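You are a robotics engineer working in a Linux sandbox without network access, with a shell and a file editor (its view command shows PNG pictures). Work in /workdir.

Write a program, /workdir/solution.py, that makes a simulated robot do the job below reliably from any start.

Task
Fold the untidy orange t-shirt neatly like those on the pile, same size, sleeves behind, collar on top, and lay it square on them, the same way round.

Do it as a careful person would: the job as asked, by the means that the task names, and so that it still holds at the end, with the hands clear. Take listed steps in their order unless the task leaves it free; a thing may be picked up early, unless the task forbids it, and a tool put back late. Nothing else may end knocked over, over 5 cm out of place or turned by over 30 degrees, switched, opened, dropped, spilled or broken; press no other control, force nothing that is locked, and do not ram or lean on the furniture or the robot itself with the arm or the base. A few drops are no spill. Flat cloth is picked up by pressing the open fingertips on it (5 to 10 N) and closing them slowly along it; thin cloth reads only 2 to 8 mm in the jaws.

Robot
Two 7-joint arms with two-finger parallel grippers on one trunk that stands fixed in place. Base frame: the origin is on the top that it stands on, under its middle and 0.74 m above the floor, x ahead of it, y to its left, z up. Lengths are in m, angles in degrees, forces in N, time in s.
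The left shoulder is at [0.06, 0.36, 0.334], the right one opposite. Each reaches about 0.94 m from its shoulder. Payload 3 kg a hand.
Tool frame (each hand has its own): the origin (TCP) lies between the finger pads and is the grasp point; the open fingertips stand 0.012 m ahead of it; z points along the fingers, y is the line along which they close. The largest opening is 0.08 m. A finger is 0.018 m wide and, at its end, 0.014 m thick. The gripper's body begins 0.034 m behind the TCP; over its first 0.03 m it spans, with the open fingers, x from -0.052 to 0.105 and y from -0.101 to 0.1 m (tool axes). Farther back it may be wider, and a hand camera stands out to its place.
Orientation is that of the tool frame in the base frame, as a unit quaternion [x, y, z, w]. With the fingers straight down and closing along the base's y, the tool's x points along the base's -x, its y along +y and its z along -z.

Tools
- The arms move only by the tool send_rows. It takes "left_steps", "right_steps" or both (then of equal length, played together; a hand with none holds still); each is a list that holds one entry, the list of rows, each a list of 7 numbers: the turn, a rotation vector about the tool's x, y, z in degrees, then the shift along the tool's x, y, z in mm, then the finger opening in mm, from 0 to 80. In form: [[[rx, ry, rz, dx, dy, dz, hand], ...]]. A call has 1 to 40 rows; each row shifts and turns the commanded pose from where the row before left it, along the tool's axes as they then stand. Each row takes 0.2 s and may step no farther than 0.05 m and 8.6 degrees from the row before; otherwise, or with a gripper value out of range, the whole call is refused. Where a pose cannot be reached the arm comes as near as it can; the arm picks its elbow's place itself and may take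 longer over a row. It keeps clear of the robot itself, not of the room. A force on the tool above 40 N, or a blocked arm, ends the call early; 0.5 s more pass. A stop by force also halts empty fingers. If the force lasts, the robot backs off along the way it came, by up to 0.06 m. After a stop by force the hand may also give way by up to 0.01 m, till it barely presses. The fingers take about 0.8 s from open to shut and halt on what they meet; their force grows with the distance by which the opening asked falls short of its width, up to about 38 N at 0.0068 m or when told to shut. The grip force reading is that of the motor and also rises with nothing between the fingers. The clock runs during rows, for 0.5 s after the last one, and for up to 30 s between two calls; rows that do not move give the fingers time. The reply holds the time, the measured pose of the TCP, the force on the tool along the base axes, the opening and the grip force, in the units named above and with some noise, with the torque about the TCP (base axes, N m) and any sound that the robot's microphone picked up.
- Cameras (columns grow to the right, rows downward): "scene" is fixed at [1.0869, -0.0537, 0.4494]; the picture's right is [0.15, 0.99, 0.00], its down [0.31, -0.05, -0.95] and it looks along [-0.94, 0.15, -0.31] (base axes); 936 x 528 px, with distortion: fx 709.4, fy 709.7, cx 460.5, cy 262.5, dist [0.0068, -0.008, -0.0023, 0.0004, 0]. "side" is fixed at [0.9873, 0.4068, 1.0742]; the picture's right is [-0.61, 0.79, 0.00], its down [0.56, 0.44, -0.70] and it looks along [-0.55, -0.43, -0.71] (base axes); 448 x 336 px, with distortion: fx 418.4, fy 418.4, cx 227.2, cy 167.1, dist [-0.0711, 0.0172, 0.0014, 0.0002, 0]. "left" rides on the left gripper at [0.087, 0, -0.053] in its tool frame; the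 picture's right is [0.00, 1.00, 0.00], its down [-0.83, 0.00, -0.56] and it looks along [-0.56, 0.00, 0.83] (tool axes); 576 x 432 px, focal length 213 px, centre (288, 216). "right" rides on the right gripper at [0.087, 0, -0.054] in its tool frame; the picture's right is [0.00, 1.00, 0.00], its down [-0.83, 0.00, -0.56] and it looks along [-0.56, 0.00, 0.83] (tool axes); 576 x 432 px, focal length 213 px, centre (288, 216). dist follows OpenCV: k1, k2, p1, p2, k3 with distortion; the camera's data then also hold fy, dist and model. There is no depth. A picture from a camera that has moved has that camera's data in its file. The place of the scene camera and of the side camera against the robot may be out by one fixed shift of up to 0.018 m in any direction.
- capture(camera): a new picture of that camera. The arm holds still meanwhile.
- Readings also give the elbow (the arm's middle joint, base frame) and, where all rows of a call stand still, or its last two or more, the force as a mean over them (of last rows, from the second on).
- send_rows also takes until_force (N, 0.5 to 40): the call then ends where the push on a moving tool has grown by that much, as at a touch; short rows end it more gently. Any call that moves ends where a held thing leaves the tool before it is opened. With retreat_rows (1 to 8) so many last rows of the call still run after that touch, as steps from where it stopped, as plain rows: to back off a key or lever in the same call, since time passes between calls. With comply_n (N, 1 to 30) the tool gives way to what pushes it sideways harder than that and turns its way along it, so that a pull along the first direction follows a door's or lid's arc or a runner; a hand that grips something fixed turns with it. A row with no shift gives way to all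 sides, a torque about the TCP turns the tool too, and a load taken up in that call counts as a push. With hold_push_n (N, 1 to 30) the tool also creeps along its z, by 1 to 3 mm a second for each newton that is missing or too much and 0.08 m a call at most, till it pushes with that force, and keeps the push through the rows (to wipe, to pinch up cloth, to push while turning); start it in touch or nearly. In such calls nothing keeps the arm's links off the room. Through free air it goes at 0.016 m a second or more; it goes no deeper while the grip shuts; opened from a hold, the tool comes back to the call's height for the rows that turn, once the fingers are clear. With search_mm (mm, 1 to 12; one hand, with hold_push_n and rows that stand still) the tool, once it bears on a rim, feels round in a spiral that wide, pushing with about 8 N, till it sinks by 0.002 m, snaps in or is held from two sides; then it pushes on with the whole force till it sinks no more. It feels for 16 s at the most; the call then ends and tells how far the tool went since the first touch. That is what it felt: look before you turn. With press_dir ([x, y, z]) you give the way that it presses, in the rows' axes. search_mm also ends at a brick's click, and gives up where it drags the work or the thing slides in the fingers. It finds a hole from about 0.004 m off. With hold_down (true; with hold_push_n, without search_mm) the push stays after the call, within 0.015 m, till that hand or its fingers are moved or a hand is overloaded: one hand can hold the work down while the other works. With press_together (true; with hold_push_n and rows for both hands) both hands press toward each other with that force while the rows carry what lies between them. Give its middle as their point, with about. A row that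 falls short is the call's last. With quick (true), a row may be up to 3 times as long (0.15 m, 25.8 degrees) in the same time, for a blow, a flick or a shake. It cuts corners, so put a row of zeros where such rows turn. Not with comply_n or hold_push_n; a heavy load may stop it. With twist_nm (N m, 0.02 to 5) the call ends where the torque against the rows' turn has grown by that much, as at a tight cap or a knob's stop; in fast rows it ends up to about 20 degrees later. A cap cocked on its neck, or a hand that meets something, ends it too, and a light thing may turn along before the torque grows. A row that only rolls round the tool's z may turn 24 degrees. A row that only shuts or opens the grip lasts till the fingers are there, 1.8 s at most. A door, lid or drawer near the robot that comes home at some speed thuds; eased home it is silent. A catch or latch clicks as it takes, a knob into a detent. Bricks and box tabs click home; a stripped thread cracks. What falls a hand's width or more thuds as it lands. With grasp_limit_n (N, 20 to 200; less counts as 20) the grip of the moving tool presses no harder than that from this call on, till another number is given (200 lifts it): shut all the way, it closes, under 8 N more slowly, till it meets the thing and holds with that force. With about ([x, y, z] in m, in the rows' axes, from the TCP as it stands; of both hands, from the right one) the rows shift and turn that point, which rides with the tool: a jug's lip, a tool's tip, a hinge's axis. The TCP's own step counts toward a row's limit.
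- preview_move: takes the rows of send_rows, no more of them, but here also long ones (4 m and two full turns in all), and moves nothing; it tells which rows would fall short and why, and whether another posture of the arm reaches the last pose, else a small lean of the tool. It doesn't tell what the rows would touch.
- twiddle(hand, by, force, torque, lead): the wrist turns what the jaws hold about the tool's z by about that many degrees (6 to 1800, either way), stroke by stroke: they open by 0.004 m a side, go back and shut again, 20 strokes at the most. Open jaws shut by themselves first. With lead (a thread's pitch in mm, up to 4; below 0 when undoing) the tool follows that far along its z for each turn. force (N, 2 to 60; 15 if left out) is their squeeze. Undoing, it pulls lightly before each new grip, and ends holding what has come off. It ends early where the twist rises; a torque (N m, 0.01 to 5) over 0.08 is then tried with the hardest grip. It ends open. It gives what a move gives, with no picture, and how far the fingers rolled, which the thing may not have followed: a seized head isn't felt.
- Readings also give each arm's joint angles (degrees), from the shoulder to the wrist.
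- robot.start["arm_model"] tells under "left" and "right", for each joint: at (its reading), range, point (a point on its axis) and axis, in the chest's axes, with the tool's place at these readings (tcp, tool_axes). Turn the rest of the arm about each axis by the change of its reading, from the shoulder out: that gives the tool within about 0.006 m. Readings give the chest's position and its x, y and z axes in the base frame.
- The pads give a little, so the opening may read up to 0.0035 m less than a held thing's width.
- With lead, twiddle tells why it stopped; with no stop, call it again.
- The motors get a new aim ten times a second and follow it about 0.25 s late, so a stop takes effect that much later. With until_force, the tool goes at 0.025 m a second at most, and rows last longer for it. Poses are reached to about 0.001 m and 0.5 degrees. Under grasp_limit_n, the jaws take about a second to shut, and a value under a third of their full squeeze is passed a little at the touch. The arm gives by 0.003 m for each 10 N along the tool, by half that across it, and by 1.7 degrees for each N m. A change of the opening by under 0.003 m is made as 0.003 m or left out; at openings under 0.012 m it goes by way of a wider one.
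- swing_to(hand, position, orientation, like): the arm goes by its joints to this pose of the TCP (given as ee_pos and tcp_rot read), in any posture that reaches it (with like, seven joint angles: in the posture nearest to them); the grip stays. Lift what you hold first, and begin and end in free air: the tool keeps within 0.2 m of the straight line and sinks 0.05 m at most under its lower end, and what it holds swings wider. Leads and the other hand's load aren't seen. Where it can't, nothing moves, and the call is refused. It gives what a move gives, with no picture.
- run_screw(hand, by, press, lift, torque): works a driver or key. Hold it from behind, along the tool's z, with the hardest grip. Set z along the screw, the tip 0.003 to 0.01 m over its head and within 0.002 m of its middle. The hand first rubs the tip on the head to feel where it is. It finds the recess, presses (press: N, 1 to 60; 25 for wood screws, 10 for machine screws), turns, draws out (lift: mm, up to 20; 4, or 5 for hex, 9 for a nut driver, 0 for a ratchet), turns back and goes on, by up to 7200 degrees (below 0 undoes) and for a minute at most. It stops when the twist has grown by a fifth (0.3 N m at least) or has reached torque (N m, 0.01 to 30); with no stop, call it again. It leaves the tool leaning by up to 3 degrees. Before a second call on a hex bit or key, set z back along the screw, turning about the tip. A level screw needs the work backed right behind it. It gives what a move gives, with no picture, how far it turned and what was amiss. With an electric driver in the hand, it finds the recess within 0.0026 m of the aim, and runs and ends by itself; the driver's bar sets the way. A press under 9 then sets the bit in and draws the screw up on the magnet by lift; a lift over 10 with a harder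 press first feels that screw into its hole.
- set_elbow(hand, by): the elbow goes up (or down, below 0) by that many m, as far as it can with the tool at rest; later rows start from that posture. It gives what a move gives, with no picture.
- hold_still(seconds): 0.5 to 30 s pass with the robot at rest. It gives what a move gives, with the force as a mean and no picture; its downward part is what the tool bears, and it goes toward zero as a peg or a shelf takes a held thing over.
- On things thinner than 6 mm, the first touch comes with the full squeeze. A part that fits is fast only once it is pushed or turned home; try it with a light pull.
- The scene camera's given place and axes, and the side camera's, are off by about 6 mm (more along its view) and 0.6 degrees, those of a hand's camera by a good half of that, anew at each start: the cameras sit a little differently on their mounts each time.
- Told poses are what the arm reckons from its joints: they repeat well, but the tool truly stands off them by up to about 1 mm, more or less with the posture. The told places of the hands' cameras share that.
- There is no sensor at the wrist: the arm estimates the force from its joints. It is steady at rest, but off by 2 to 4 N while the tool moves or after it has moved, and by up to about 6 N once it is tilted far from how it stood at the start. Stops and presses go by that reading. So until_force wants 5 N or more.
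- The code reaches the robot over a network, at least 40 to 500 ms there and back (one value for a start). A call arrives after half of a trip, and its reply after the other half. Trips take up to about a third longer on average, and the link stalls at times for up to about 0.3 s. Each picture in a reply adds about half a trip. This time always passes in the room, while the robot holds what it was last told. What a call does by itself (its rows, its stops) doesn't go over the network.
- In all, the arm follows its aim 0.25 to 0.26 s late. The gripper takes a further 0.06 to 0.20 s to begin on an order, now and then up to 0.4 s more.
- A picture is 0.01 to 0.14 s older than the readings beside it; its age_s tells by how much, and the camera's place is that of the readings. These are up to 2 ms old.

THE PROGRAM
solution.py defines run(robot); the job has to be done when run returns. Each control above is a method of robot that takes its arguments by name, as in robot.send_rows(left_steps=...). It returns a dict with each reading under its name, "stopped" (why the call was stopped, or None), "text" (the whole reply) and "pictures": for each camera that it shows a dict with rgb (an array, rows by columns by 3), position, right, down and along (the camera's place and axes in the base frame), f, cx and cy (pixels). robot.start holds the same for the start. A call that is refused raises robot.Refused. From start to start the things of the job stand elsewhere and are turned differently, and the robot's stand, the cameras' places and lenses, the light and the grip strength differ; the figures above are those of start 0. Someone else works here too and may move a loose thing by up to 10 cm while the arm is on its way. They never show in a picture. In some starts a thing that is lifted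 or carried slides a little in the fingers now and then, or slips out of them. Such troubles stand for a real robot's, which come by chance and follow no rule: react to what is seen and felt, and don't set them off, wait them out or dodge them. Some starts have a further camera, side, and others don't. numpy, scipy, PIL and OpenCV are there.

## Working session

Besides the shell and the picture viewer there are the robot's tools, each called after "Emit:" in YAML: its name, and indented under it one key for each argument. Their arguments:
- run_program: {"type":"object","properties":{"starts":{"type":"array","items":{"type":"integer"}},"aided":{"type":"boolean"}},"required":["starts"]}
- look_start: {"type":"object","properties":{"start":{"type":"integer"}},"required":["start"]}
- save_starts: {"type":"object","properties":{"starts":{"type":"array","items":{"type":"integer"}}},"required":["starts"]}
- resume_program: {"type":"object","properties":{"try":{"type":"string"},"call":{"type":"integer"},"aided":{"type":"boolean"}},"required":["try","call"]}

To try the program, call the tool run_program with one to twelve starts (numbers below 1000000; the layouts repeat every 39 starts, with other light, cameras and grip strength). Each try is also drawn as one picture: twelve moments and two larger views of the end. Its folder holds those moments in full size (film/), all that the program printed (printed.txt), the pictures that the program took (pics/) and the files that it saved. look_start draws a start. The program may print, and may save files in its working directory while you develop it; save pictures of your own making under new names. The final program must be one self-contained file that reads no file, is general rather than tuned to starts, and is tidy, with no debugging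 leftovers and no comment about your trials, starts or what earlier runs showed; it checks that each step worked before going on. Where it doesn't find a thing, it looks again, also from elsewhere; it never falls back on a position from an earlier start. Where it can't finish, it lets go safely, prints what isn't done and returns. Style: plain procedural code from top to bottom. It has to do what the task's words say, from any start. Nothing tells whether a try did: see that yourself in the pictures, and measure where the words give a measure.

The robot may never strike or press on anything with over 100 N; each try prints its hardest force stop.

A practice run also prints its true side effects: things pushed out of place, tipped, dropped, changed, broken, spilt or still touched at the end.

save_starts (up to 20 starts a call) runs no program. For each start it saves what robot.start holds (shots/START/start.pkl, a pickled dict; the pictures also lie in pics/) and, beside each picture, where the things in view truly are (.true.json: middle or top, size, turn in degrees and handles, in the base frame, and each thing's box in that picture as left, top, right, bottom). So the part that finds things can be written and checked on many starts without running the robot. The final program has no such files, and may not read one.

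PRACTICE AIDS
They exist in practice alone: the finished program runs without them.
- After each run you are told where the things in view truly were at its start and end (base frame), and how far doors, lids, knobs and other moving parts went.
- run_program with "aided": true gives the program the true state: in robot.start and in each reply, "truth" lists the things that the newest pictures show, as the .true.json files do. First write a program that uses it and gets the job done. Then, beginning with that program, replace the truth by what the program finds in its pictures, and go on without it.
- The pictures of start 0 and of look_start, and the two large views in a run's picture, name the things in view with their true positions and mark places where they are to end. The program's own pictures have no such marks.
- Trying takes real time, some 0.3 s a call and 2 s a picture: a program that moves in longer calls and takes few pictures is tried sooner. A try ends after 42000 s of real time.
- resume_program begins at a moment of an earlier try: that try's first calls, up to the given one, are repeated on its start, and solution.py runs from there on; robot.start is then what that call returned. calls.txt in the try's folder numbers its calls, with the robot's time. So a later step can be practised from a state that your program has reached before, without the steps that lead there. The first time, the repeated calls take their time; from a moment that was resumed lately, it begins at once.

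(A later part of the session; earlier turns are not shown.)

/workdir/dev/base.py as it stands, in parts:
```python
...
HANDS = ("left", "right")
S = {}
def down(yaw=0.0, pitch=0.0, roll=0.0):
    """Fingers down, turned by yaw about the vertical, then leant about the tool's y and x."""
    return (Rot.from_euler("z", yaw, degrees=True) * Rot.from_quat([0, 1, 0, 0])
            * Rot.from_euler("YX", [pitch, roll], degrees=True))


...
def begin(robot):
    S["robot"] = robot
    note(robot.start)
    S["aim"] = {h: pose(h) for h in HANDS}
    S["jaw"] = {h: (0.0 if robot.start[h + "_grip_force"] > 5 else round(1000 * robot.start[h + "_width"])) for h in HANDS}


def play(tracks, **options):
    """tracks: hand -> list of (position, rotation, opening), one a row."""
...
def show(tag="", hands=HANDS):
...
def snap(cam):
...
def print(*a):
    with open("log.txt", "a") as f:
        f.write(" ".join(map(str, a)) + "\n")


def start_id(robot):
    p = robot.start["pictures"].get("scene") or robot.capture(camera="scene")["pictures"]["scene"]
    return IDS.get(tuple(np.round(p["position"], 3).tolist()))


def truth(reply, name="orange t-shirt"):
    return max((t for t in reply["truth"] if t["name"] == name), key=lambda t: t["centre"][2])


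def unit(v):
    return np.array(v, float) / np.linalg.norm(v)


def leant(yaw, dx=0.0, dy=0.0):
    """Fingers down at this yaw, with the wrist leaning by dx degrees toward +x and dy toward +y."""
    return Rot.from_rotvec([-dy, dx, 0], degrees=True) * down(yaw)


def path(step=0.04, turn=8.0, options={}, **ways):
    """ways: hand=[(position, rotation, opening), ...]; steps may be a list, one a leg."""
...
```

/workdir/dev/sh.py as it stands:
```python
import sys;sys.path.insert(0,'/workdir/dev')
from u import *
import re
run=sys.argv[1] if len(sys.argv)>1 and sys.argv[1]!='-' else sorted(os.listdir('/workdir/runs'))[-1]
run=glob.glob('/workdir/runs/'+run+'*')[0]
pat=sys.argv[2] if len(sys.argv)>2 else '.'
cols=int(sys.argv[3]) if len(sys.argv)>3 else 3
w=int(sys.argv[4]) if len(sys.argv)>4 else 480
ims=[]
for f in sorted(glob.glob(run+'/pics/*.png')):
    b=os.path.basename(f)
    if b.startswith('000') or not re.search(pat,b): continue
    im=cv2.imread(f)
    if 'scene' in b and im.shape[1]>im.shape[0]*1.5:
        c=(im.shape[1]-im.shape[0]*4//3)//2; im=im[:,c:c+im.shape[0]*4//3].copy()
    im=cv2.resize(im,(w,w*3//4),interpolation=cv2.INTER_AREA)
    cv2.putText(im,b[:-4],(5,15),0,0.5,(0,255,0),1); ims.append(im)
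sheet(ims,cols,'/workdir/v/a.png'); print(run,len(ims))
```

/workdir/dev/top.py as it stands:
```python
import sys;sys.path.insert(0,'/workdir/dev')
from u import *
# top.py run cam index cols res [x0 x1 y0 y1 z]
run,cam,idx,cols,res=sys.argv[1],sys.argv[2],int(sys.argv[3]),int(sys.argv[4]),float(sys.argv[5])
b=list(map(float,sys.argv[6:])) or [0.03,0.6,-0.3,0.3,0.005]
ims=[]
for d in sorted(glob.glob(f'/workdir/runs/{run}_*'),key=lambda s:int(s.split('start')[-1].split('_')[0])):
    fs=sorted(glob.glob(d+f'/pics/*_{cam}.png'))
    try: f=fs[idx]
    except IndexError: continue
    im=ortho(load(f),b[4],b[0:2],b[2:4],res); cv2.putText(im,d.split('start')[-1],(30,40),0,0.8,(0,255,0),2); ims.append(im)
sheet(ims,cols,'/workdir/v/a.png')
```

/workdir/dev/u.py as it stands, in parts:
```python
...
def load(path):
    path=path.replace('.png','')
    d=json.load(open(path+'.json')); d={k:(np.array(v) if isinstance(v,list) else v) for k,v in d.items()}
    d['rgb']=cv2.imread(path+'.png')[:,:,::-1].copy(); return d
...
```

View /workdir/v/a.png

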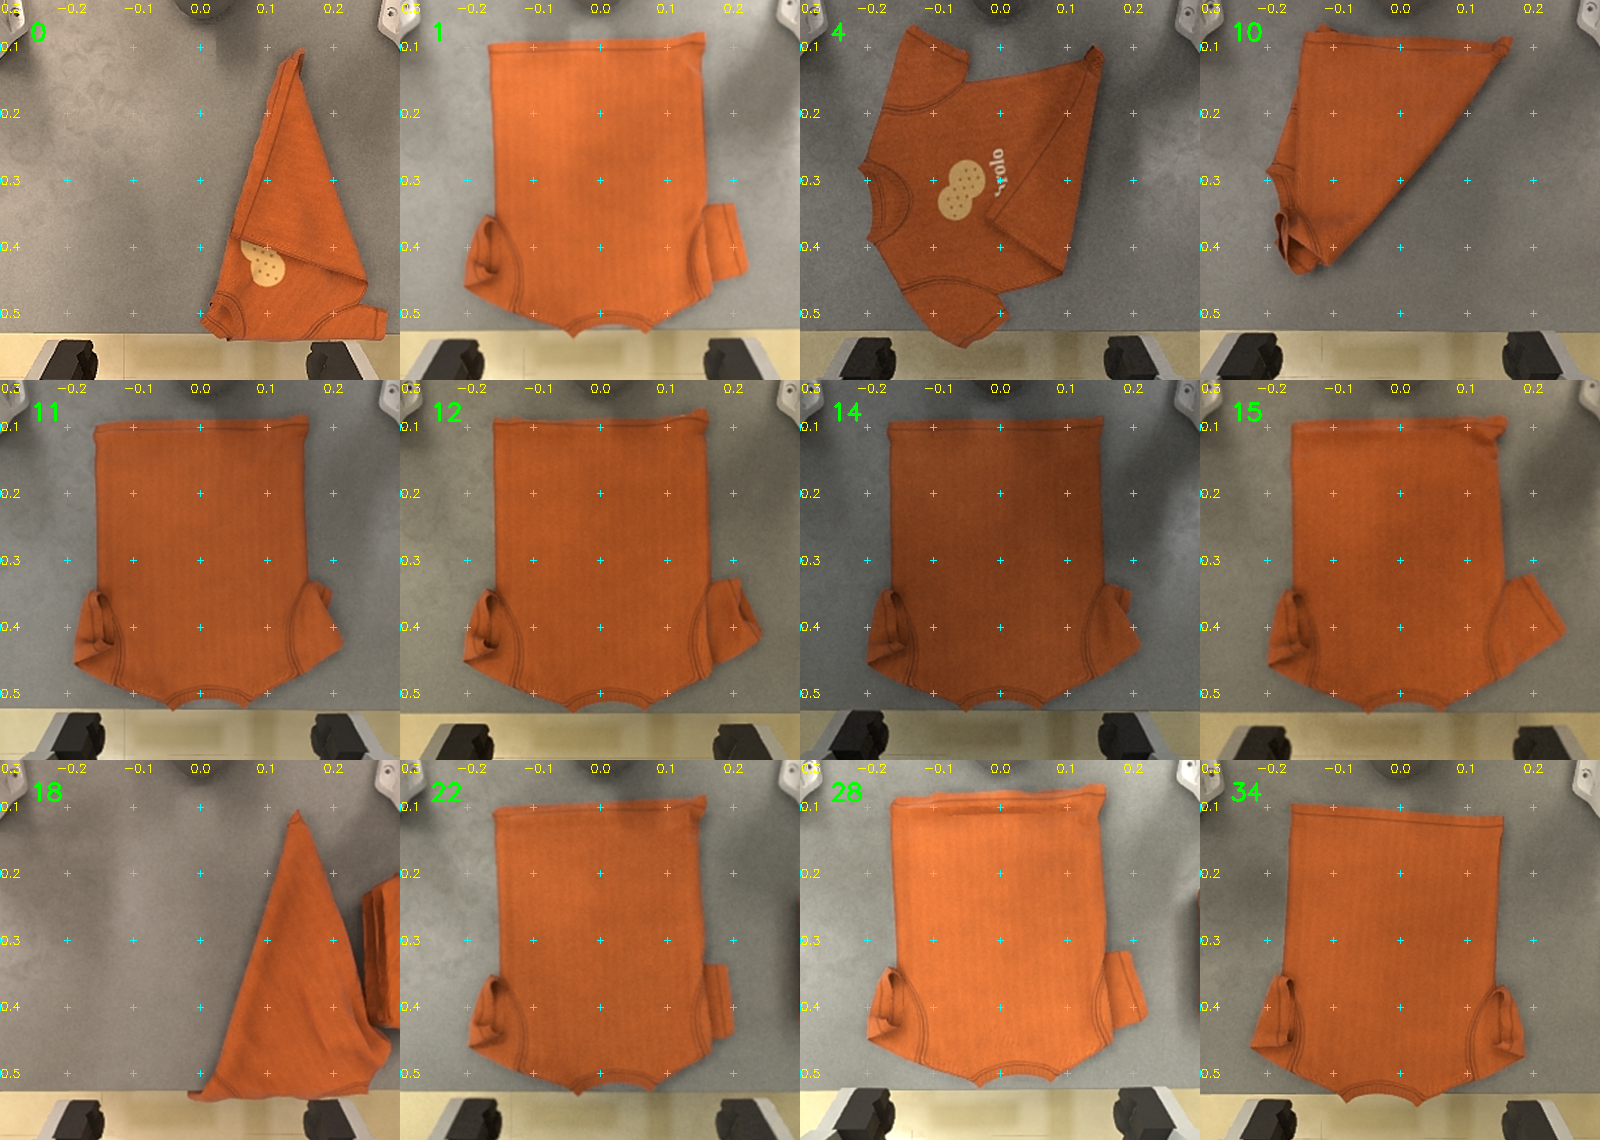

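View /workdir/v/b.png

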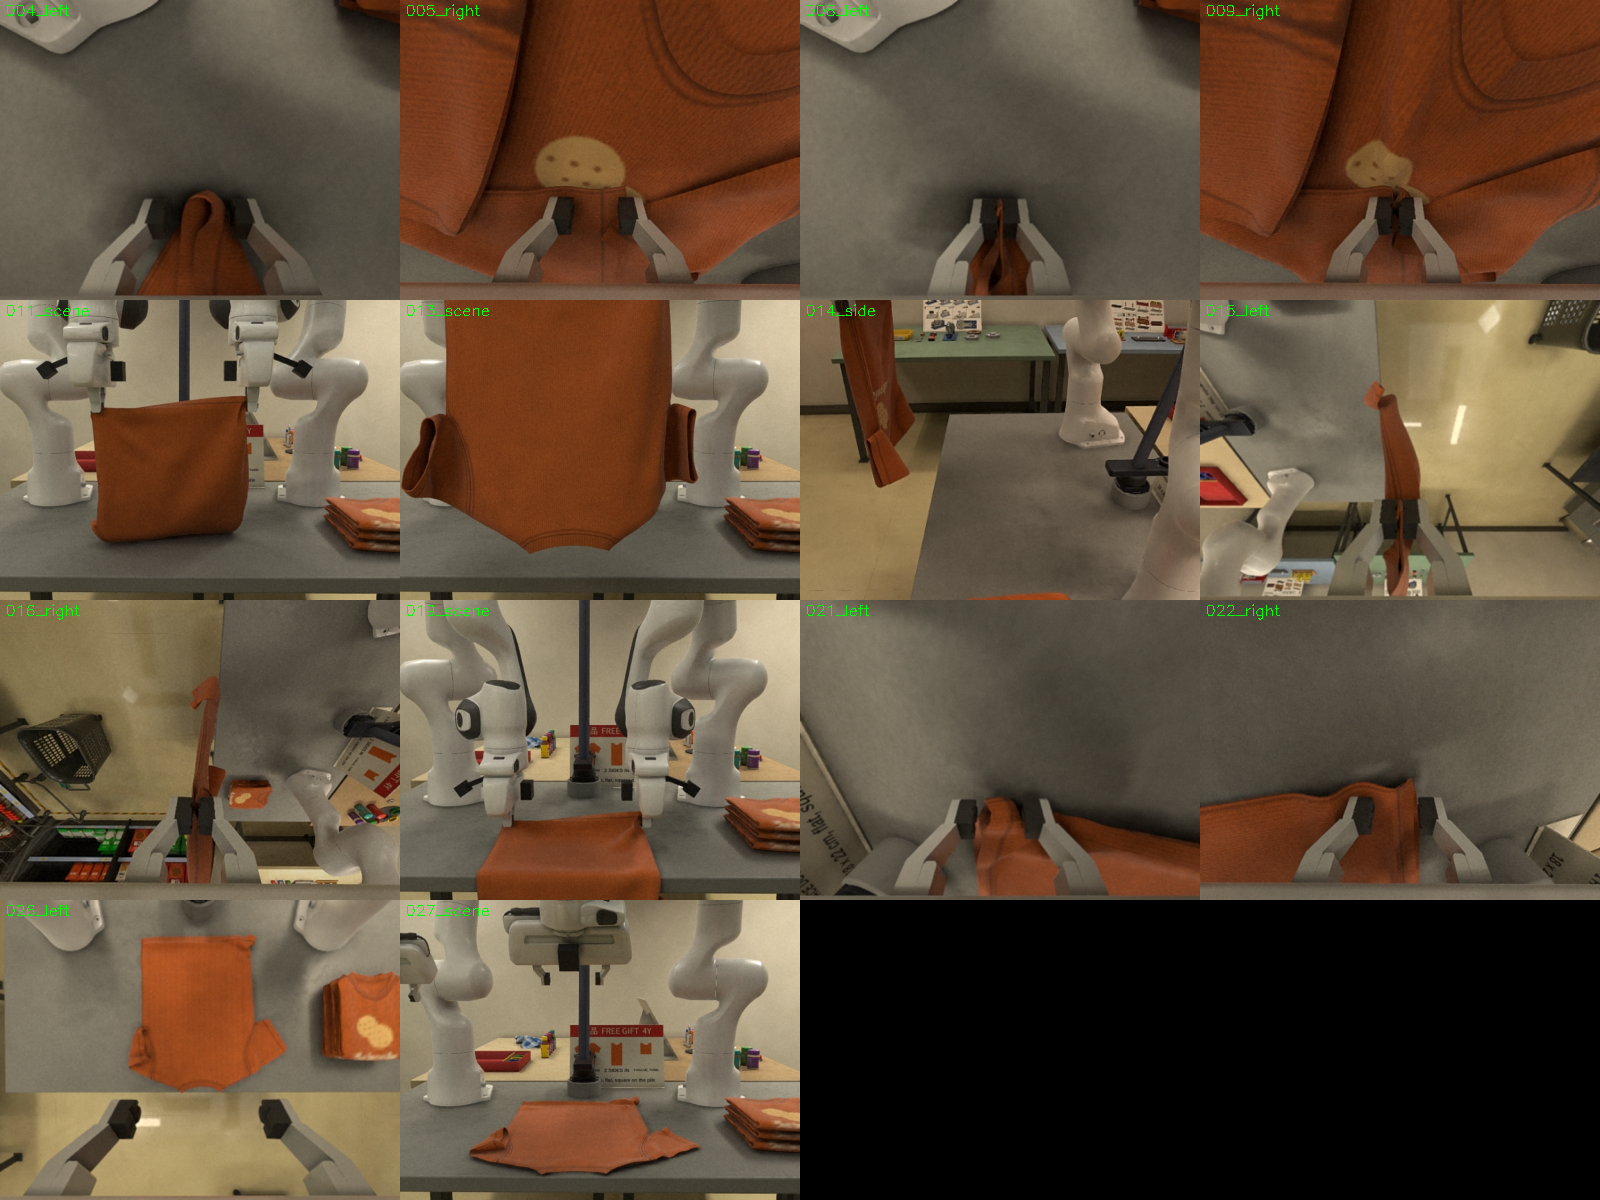

